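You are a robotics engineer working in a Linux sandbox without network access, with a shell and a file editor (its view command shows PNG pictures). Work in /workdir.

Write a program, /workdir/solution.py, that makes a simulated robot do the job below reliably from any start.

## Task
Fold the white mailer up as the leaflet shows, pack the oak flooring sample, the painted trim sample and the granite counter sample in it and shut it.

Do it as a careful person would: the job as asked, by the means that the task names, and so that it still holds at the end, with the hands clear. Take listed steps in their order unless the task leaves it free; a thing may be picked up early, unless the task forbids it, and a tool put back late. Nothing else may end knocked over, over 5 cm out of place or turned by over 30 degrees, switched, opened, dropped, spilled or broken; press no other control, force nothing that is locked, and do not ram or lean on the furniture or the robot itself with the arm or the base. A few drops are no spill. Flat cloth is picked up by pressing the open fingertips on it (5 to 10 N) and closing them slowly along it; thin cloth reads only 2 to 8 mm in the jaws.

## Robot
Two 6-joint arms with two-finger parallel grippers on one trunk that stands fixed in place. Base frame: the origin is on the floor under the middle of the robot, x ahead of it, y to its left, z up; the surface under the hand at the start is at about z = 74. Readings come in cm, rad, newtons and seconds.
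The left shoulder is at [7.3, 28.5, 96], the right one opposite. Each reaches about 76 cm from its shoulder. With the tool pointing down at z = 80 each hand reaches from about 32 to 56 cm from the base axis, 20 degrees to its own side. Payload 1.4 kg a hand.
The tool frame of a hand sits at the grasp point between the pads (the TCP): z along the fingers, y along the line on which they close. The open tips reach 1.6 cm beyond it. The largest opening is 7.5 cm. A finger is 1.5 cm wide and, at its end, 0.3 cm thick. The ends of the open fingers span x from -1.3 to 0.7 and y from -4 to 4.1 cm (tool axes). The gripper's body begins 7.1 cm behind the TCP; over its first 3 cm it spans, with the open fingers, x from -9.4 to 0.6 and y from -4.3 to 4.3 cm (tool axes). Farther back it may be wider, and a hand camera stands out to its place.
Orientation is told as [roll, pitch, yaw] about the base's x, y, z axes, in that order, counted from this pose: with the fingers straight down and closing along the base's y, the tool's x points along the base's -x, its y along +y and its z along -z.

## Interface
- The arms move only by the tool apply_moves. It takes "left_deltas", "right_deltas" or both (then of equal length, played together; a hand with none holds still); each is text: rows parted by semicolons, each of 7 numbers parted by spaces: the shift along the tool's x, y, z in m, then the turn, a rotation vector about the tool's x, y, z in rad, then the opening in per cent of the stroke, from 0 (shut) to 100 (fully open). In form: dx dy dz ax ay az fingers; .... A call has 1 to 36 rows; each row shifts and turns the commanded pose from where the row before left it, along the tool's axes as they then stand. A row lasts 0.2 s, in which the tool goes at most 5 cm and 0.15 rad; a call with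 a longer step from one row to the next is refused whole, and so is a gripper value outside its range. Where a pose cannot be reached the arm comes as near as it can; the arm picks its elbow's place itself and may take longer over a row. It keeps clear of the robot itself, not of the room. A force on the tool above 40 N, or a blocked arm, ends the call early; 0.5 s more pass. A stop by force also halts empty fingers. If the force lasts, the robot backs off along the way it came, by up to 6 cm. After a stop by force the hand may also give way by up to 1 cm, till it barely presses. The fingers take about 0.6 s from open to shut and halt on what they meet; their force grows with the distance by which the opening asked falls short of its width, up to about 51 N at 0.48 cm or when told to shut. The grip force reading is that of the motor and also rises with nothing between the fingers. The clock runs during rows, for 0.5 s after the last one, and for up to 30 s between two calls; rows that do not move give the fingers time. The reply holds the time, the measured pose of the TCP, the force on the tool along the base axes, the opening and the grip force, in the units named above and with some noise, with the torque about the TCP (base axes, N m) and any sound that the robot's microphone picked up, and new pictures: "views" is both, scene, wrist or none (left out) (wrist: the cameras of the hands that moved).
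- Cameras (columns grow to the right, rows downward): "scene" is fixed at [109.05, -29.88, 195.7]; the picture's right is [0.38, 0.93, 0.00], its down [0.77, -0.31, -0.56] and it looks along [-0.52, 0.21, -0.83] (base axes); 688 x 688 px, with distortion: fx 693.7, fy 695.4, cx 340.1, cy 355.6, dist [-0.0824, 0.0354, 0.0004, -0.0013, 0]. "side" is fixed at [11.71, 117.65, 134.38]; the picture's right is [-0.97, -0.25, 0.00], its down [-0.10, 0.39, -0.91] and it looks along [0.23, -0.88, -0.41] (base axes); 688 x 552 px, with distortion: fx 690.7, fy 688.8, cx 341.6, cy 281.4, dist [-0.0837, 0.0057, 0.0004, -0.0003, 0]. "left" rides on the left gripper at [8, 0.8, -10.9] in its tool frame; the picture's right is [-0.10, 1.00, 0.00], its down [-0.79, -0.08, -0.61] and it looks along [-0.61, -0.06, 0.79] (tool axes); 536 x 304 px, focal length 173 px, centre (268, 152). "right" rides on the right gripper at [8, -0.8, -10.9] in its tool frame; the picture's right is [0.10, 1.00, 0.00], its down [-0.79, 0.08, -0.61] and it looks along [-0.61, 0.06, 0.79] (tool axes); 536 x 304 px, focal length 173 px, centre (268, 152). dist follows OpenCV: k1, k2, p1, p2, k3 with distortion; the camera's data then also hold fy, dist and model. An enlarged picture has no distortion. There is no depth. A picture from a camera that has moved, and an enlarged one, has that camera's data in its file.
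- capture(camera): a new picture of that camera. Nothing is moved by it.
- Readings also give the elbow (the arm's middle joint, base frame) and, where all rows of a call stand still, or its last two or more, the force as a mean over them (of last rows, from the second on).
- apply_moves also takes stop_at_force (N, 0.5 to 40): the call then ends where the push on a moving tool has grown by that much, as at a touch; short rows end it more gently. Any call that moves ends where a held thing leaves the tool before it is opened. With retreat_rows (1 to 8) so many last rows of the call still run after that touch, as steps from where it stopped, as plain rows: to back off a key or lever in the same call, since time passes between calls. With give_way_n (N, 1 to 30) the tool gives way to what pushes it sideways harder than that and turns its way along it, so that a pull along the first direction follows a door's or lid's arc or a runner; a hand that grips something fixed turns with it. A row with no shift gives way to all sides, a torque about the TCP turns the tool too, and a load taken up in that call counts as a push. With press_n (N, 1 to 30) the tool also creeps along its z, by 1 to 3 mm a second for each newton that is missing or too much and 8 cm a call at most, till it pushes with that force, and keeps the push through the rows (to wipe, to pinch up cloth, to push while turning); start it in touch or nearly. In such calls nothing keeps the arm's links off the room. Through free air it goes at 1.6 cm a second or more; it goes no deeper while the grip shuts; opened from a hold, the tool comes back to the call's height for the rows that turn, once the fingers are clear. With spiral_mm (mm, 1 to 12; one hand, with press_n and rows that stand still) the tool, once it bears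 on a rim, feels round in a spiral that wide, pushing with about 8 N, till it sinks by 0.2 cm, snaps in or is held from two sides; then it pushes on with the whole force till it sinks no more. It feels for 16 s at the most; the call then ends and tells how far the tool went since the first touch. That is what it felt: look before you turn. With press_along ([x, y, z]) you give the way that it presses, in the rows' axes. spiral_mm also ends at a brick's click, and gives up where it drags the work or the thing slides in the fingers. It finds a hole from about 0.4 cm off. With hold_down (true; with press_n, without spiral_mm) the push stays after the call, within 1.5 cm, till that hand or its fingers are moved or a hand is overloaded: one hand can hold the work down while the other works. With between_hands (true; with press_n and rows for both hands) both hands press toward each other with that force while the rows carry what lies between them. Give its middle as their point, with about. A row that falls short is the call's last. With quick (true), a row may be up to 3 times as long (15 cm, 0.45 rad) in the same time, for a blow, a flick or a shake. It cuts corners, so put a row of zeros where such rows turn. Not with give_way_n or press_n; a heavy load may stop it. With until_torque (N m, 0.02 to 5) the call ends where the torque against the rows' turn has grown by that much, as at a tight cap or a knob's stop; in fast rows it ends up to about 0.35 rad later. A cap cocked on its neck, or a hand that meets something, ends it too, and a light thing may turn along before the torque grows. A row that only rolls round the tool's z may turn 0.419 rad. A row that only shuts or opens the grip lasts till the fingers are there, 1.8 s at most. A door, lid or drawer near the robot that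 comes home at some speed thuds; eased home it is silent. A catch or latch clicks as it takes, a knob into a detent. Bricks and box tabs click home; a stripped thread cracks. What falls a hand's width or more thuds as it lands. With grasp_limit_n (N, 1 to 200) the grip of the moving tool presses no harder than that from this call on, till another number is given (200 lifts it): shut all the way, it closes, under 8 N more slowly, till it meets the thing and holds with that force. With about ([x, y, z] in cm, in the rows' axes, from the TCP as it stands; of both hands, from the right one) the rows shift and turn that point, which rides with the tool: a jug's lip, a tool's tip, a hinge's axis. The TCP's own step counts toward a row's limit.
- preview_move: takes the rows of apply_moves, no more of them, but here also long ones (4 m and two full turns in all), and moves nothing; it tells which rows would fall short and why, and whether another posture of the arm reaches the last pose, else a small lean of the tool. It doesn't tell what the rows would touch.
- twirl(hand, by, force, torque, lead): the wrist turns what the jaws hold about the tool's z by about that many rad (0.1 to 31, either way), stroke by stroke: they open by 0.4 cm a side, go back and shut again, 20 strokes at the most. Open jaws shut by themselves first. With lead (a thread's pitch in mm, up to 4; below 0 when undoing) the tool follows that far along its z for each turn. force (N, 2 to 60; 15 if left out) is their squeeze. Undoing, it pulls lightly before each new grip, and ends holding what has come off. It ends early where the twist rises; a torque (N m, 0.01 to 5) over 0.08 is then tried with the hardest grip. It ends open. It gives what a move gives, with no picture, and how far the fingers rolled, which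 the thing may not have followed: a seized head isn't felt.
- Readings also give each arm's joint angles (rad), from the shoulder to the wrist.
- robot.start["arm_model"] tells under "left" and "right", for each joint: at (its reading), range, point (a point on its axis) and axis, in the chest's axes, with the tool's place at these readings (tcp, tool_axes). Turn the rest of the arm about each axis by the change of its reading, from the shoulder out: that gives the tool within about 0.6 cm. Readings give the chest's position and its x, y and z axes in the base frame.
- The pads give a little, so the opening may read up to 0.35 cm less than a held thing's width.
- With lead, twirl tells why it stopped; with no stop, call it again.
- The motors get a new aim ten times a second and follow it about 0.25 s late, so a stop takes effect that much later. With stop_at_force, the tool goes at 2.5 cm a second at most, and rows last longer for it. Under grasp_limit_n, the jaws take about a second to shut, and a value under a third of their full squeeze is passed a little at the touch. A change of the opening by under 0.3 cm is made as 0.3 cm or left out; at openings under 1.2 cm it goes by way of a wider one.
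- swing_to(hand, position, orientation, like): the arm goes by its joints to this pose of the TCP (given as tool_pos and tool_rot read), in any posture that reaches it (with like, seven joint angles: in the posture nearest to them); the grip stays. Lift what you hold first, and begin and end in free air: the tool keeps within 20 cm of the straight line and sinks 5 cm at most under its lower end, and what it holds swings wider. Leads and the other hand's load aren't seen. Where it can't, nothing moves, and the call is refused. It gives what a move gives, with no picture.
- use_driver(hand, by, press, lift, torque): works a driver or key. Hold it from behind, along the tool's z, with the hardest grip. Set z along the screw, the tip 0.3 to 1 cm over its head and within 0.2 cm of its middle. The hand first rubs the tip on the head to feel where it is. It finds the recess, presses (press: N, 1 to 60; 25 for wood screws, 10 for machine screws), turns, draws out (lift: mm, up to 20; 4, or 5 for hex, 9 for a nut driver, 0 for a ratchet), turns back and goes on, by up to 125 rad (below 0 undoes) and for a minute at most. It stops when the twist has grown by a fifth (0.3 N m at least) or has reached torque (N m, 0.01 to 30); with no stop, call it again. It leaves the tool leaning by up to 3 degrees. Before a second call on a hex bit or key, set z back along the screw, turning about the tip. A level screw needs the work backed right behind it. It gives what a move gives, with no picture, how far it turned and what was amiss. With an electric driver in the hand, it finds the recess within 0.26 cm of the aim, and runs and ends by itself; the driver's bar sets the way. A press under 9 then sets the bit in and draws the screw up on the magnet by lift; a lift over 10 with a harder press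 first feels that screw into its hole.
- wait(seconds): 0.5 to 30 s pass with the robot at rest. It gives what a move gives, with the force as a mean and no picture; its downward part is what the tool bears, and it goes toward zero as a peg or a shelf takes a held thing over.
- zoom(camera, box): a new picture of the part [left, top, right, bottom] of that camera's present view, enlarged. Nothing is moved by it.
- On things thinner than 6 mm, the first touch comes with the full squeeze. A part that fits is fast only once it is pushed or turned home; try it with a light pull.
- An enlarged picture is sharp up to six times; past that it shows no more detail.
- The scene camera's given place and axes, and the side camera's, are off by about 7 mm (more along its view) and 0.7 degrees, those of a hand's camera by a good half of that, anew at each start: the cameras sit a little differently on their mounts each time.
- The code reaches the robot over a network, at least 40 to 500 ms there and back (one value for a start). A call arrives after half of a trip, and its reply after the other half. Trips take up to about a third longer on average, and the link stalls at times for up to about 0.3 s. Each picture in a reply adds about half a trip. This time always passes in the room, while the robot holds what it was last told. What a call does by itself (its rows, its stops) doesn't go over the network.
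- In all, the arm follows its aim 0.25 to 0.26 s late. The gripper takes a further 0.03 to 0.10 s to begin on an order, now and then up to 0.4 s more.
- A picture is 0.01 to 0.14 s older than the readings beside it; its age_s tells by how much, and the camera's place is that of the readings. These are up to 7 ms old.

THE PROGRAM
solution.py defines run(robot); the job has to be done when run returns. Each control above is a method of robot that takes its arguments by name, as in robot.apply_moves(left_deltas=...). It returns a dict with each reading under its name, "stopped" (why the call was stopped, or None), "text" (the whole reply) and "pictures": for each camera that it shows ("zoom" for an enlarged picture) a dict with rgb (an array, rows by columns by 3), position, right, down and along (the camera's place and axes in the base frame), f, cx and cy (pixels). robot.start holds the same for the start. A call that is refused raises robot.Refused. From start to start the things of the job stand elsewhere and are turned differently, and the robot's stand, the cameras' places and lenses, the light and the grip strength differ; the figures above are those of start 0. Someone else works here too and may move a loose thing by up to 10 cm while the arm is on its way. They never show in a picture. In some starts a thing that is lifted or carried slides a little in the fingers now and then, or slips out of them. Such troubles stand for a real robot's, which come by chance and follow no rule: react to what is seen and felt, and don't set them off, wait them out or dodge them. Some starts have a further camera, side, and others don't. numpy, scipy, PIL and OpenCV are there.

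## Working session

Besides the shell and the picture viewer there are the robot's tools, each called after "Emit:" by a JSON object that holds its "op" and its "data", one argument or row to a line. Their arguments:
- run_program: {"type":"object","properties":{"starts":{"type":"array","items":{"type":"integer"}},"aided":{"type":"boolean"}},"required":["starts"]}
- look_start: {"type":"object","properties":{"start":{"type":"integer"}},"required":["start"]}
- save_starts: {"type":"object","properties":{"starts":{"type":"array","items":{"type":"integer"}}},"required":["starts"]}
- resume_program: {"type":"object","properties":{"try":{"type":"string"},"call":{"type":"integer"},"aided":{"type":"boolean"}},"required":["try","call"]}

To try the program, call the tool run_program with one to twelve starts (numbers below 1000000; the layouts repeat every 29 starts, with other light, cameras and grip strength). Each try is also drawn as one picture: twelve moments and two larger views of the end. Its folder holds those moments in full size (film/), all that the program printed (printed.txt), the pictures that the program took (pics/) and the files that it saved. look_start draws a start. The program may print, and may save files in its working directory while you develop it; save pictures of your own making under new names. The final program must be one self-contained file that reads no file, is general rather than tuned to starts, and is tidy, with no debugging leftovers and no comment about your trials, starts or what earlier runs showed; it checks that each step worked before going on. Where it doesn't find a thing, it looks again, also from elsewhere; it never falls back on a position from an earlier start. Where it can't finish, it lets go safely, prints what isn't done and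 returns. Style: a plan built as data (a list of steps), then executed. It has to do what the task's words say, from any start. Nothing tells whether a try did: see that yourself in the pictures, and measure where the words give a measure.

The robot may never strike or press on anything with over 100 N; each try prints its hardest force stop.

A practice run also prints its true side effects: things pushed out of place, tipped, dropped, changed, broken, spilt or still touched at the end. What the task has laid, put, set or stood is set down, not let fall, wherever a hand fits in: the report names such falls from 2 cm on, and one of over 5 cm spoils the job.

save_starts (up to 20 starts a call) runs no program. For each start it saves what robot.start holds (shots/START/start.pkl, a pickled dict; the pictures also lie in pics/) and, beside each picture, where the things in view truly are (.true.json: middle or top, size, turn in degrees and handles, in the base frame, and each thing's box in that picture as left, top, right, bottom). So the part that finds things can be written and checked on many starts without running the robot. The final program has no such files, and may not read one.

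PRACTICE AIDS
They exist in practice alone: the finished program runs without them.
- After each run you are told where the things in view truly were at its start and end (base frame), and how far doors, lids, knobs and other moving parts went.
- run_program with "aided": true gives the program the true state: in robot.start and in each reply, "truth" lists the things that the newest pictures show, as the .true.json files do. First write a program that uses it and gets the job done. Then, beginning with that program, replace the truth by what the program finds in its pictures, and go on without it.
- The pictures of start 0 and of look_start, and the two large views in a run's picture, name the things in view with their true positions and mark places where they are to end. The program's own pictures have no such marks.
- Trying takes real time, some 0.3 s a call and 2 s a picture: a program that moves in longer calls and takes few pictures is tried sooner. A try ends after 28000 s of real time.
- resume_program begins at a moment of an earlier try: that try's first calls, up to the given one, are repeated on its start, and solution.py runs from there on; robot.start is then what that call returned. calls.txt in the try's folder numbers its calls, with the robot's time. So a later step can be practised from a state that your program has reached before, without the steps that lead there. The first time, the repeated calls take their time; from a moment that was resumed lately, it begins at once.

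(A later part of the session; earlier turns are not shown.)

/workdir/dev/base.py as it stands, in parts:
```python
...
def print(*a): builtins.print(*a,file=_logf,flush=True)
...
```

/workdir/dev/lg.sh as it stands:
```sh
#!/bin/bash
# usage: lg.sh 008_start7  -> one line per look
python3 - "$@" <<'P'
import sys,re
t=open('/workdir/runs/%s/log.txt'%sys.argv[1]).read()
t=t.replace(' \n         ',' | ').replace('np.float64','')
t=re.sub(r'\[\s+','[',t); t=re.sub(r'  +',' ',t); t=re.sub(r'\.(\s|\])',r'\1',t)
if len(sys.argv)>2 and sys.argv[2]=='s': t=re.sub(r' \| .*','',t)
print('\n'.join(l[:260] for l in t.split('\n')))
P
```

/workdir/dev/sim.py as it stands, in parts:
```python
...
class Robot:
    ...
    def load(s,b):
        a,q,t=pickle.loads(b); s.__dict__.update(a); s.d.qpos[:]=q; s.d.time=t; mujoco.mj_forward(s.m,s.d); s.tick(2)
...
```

View /workdir/pics/m1.png

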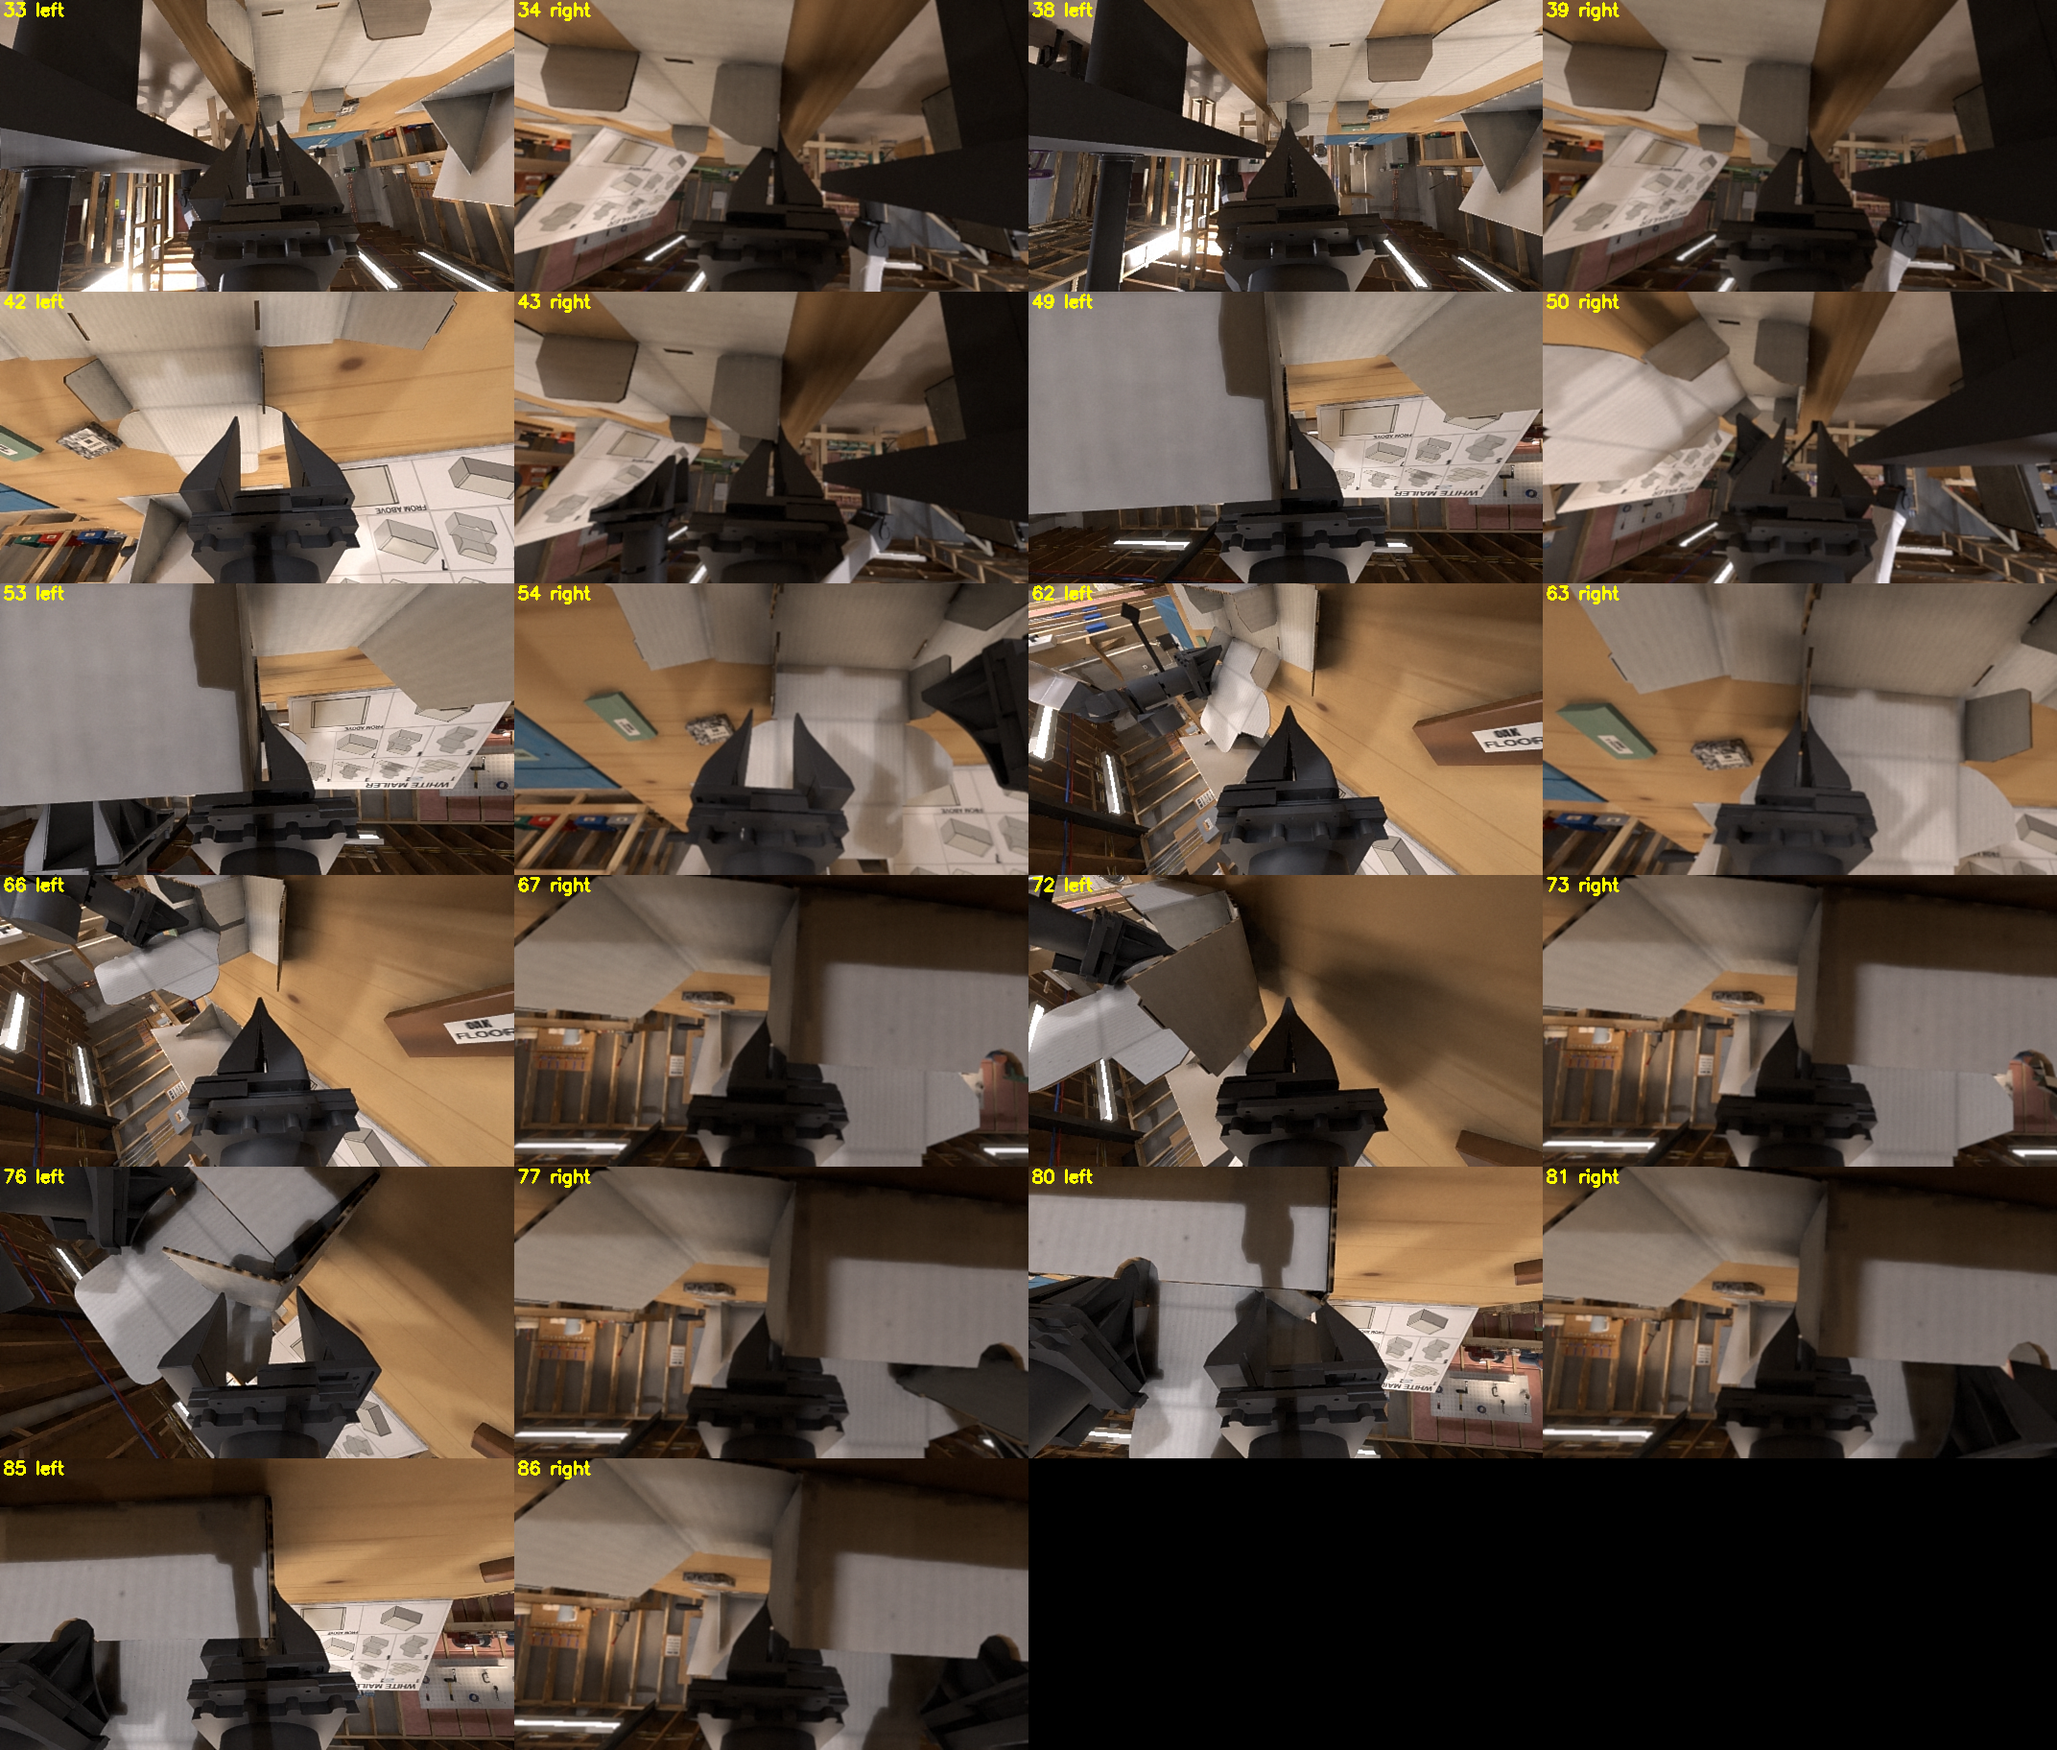

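View /workdir/pics/m2.png

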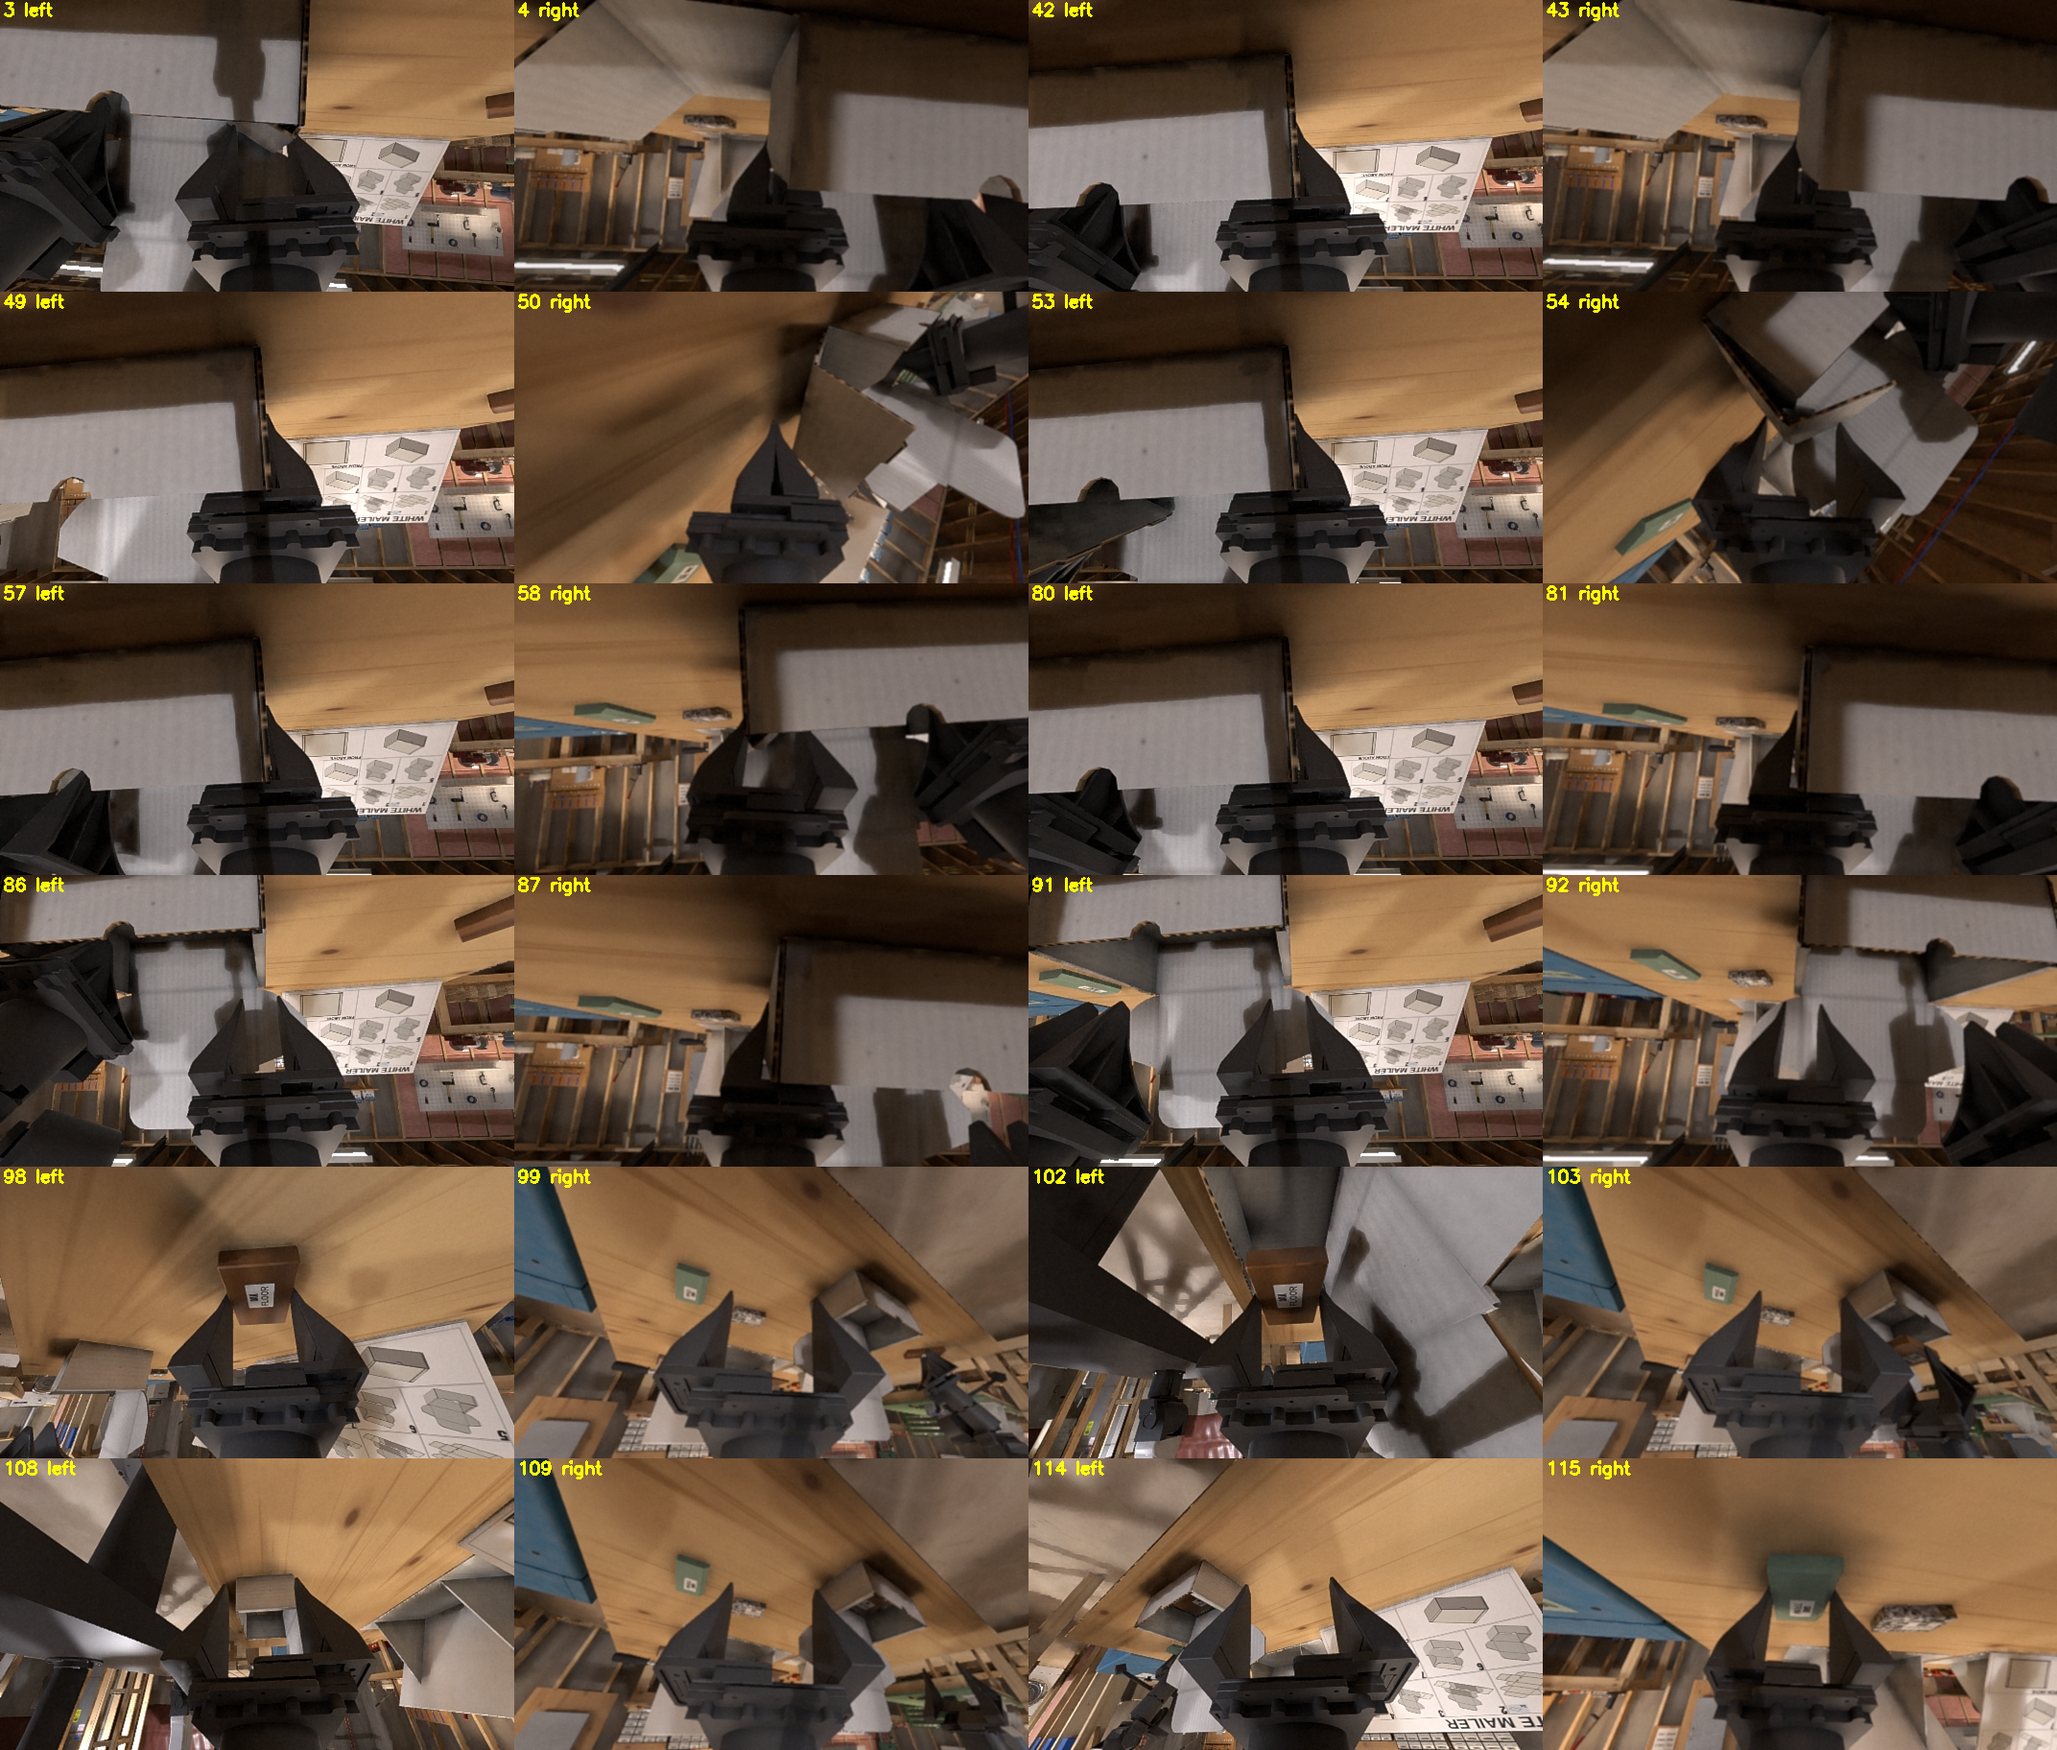

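View /workdir/pics/m.png

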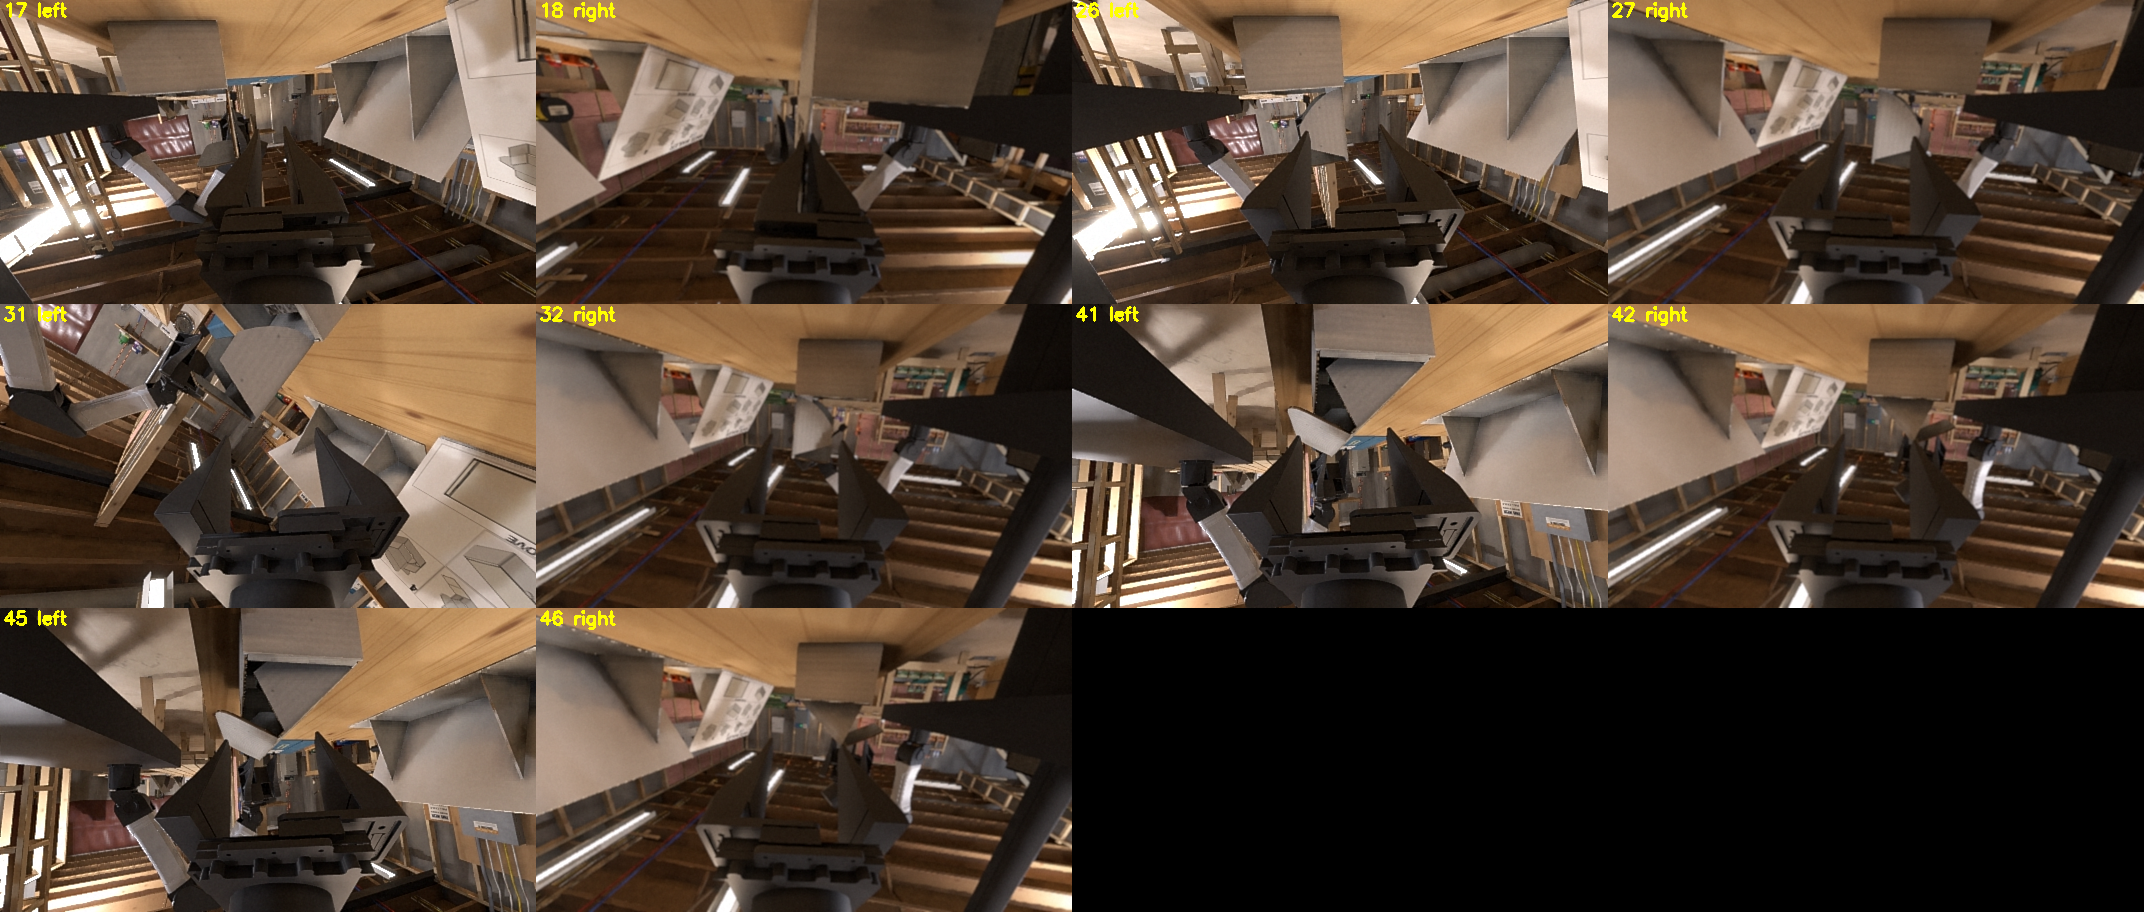

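```bash
cd /workdir/dev; python3 - <<'E'
import pickle,numpy as np,json,glob
for s in range(29):
    r=pickle.load(open('/workdir/shots/%d/start.pkl'%s,'rb')); p=r['pictures']['scene']
    print(s,np.round(p['position']),np.round(p['along'],2),round(p['f']),p['rgb'].shape[:2],'side' in r['pictures'],r['pictures']['left']['f'],np.round(r['chest position'],1))
E
./lg.sh 030_start25 s | grep -v "^ " | cut -c1-150 | head -50; cat ../runs/036_start25/pics/*zoom.json | head -c 400
```

```text
0 [109. -30. 196.] [-0.52  0.21 -0.83] 694 (688, 688) True 172.9 [-0. -0. 96.]
1 [ 93. -44. 152.] [-0.53  0.46 -0.71] 523 (688, 688) True 172.9 [-0.  0. 96.]
2 [ 84. -33. 168.] [-0.47  0.29 -0.84] 515 (688, 688) True 172.9 [-0. -0. 96.]
3 [ 20.  85. 144.] [ 0.2  -0.75 -0.63] 589 (688, 688) True 172.9 [ 0. -0. 96.]
4 [ -1. 103. 153.] [ 0.28 -0.79 -0.54] 800 (688, 688) True 172.9 [ 0. -0. 96.]
5 [ -9. 106. 154.] [ 0.44 -0.74 -0.51] 720 (688, 688) True 172.9 [ 0. -0. 96.]
6 [ 36.  72. 157.] [ 0.16 -0.61 -0.77] 652 (688, 688) True 172.9 [ 0. -0. 96.]
7 [ 22.  78. 146.] [ 0.33 -0.7  -0.63] 742 (688, 688) True 172.9 [ 0.  0. 96.]
8 [ 80. -38. 168.] [-0.4   0.42 -0.81] 573 (688, 688) True 172.9 [ 0. -0. 96.]
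9 [  2. 106. 168.] [ 0.42 -0.68 -0.6 ] 859 (688, 688) True 172.9 [ 0.  0. 96.]
10 [ 31.  78. 137.] [ 0.2  -0.82 -0.53] 583 (688, 688) True 172.9 [ 0.  0. 96.]
11 [ 33. 108. 166.] [ 0.15 -0.77 -0.61] 824 (688, 688) True 172.9 [ 0. -0. 96.]
12 [ 25.  51. 172.] [ 0.3  -0.44 -0.84] 567 (688, 688) True 172.9 [-0. -0. 96.]
13 [-17. 104. 154.] [ 0.42 -0.74 -0.53] 728 (688, 688) True 172.9 [ 0. -0. 96.]
14 [ -1. 103. 177.] [ 0.41 -0.56 -0.72] 859 (688, 688) True 172.9 [-0. -0. 96.]
15 [ 30.  79. 149.] [ 0.08 -0.73 -0.68] 610 (688, 688) True 172.9 [-0. -0. 96.]
16 [ -0. 141. 182.] [ 0.35 -0.76 -0.55] 859 (688, 688) True 172.9 [ 0. -0. 96.]
17 [ 25.  52. 172.] [ 0.26 -0.41 -0.87] 631 (688, 688) True 172.9 [-0.  0. 96.]
18 [ 23.  55. 164.] [ 0.32 -0.56 -0.76] 540 (688, 688) True 172.9 [ 0. -0. 96.]
19 [ 67.  36. 167.] [-0.2  -0.62 -0.76] 523 (688, 688) True 172.9 [ 0. -0. 96.]
20 [ 29.  81. 154.] [ 0.27 -0.65 -0.71] 578 (688, 688) True 172.9 [-0. -0. 96.]
21 [ 14. 112. 154.] [ 0.28 -0.8  -0.54] 859 (688, 688) True 172.9 [ 0.  0. 96.]
22 [ 34.  91. 138.] [ 0.17 -0.8  -0.58] 635 (688, 688) True 172.9 [-0. -0. 96.]
23 [ 35.  76. 150.] [ 0.19 -0.74 -0.65] 603 (688, 688) True 172.9 [-0.  0. 96.]
24 [ 10.  87. 141.] [ 0.44 -0.71 -0.55] 563 (688, 688) True 172.9 [-0.  0. 96.]
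25 [ 23.  84. 147.] [ 0.26 -0.71 -0.65] 588 (688, 688) True 172.9 [ 0. -0. 96.]
26 [ -3. 107. 163.] [ 0.42 -0.66 -0.63] 859 (688, 688) True 172.9 [ 0. -0. 96.]
27 [ 26.  87. 147.] [ 0.26 -0.73 -0.63] 765 (688, 688) True 172.9 [ 0.  0. 96.]
28 [-12.  95. 156.] [ 0.43 -0.72 -0.54] 815 (688, 688) True 172.9 [-0. -0. 96.]
== fold_front_wall [1] call 0
0 front over t106 [39.3 2.4 -4 ] tilt 0 fw=136 lfe=-3 lbe=90 lwt=11 liw=40 rfe=-3 rbe=90 rwt=9 riw=37
1 front over t116 [39.3 2.4 -4 ] tilt 0 fw=159 lfe=-70 rfe=-70
2 front folded t120 [39.3 2.4 -4 ] tilt 0 fw=93 lfe=-37 rfe=-37
== hold_front_wall [1] call 17
3 wall held t123 [39.3 2.4 -4 ] tilt 0 fw=90
== fold_front_ear [-1] call 21
4 front ear t135 [39.4 2.5 -3 ] tilt 0 rfe=90
== hold_front_wall [-1] call 26
5 wall held t141 [39.4 2.4 -3 ] tilt 0
== release_front_wall [1] call 31
6 released t144 [39.4 2.4 -4 ] tilt 0
== fold_front_ear [1] call 35
7 front ear t152 [39.6 2.3 -5 ] tilt 0 lfe=92
== raise_back_wall [] call 40
8 over ear t157 [39.6 2.3 -5 ] tilt 0
9 back half t162 [39.5 2.4 -5 ] tilt 0 bw=47
10 released t165 [39.5 2.4 -4 ] tilt 0 rfe=83 row=-2
11 over ear t170 [39.5 2.4 -4 ] tilt 1
12 both t173 [39.4 2.3 -5 ] tilt 0
13 carried t174 [37.7 1.6 0 ] tilt 0 row=-0
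14 left off t179 [37.7 1.6 0 ] tilt 0
15 back held t182 [37.6 1.6 -1 ] tilt 2 bw=90 row=2
== raise_side [1] call 69
16 outer half t192 [37.4 1.3 0 ] tilt 1 low=22
17 outer up t196 [37.5 1.3 0 ] tilt 1 low=82 lwt=16 liw=52
== roll_side [1] call 78
18 inner down t199 [37.5 1.2 -1 ] tilt 0 low=90 lwt=27 liw=93
19 clamped t203 [37.5 1.2 -1 ] tilt 0 lwt=44 liw=126 row=-0
== seat_side [1] call 87
20 pushed t204 [37.4 1.2 -1 ] tilt 0 lwt=47 liw=124
21 pushed t206 [37.4 1.2 -1 ] tilt 0 lfe=90 lwt=50 liw=121
22 pushed t207 [37.4 1.2 -1 ] tilt 0 lwt=57 liw=119
23 pushed t209 [37.4 1.2 -1 ] tilt 0 lwt=70 liw=107
24 pushed t211 [37.4 1.2 -1 ] tilt 0
25 pushed t212 [37.4 1.2 -1 ] tilt 0 lfe=92 lbe=92
26 pushed t214 [37.4 1.2 -1 ] tilt 0 liw=110
left not locked

{"position": [-23.44, 152.59, 153.33], "right": [-0.8725, -0.4887, 0.0], "down": [-0.2027, 0.362, -0.9099], "along": [0.4446, -0.7938, -0.4149], "f": 2312.2, "cx": 62.2, "cy": 319.4, "age_s": 0.115}{"position": [-23.44, 152.59, 153.33], "right": [-0.8725, -0.4887, 0.0], "down": [-0.2027, 0.362, -0.9099], "along": [0.4446, -0.7938, -0.4149], "f": 2312.2, "cx": 67.4, "cy": 319.4, "age_s": 0.107}{"po
```

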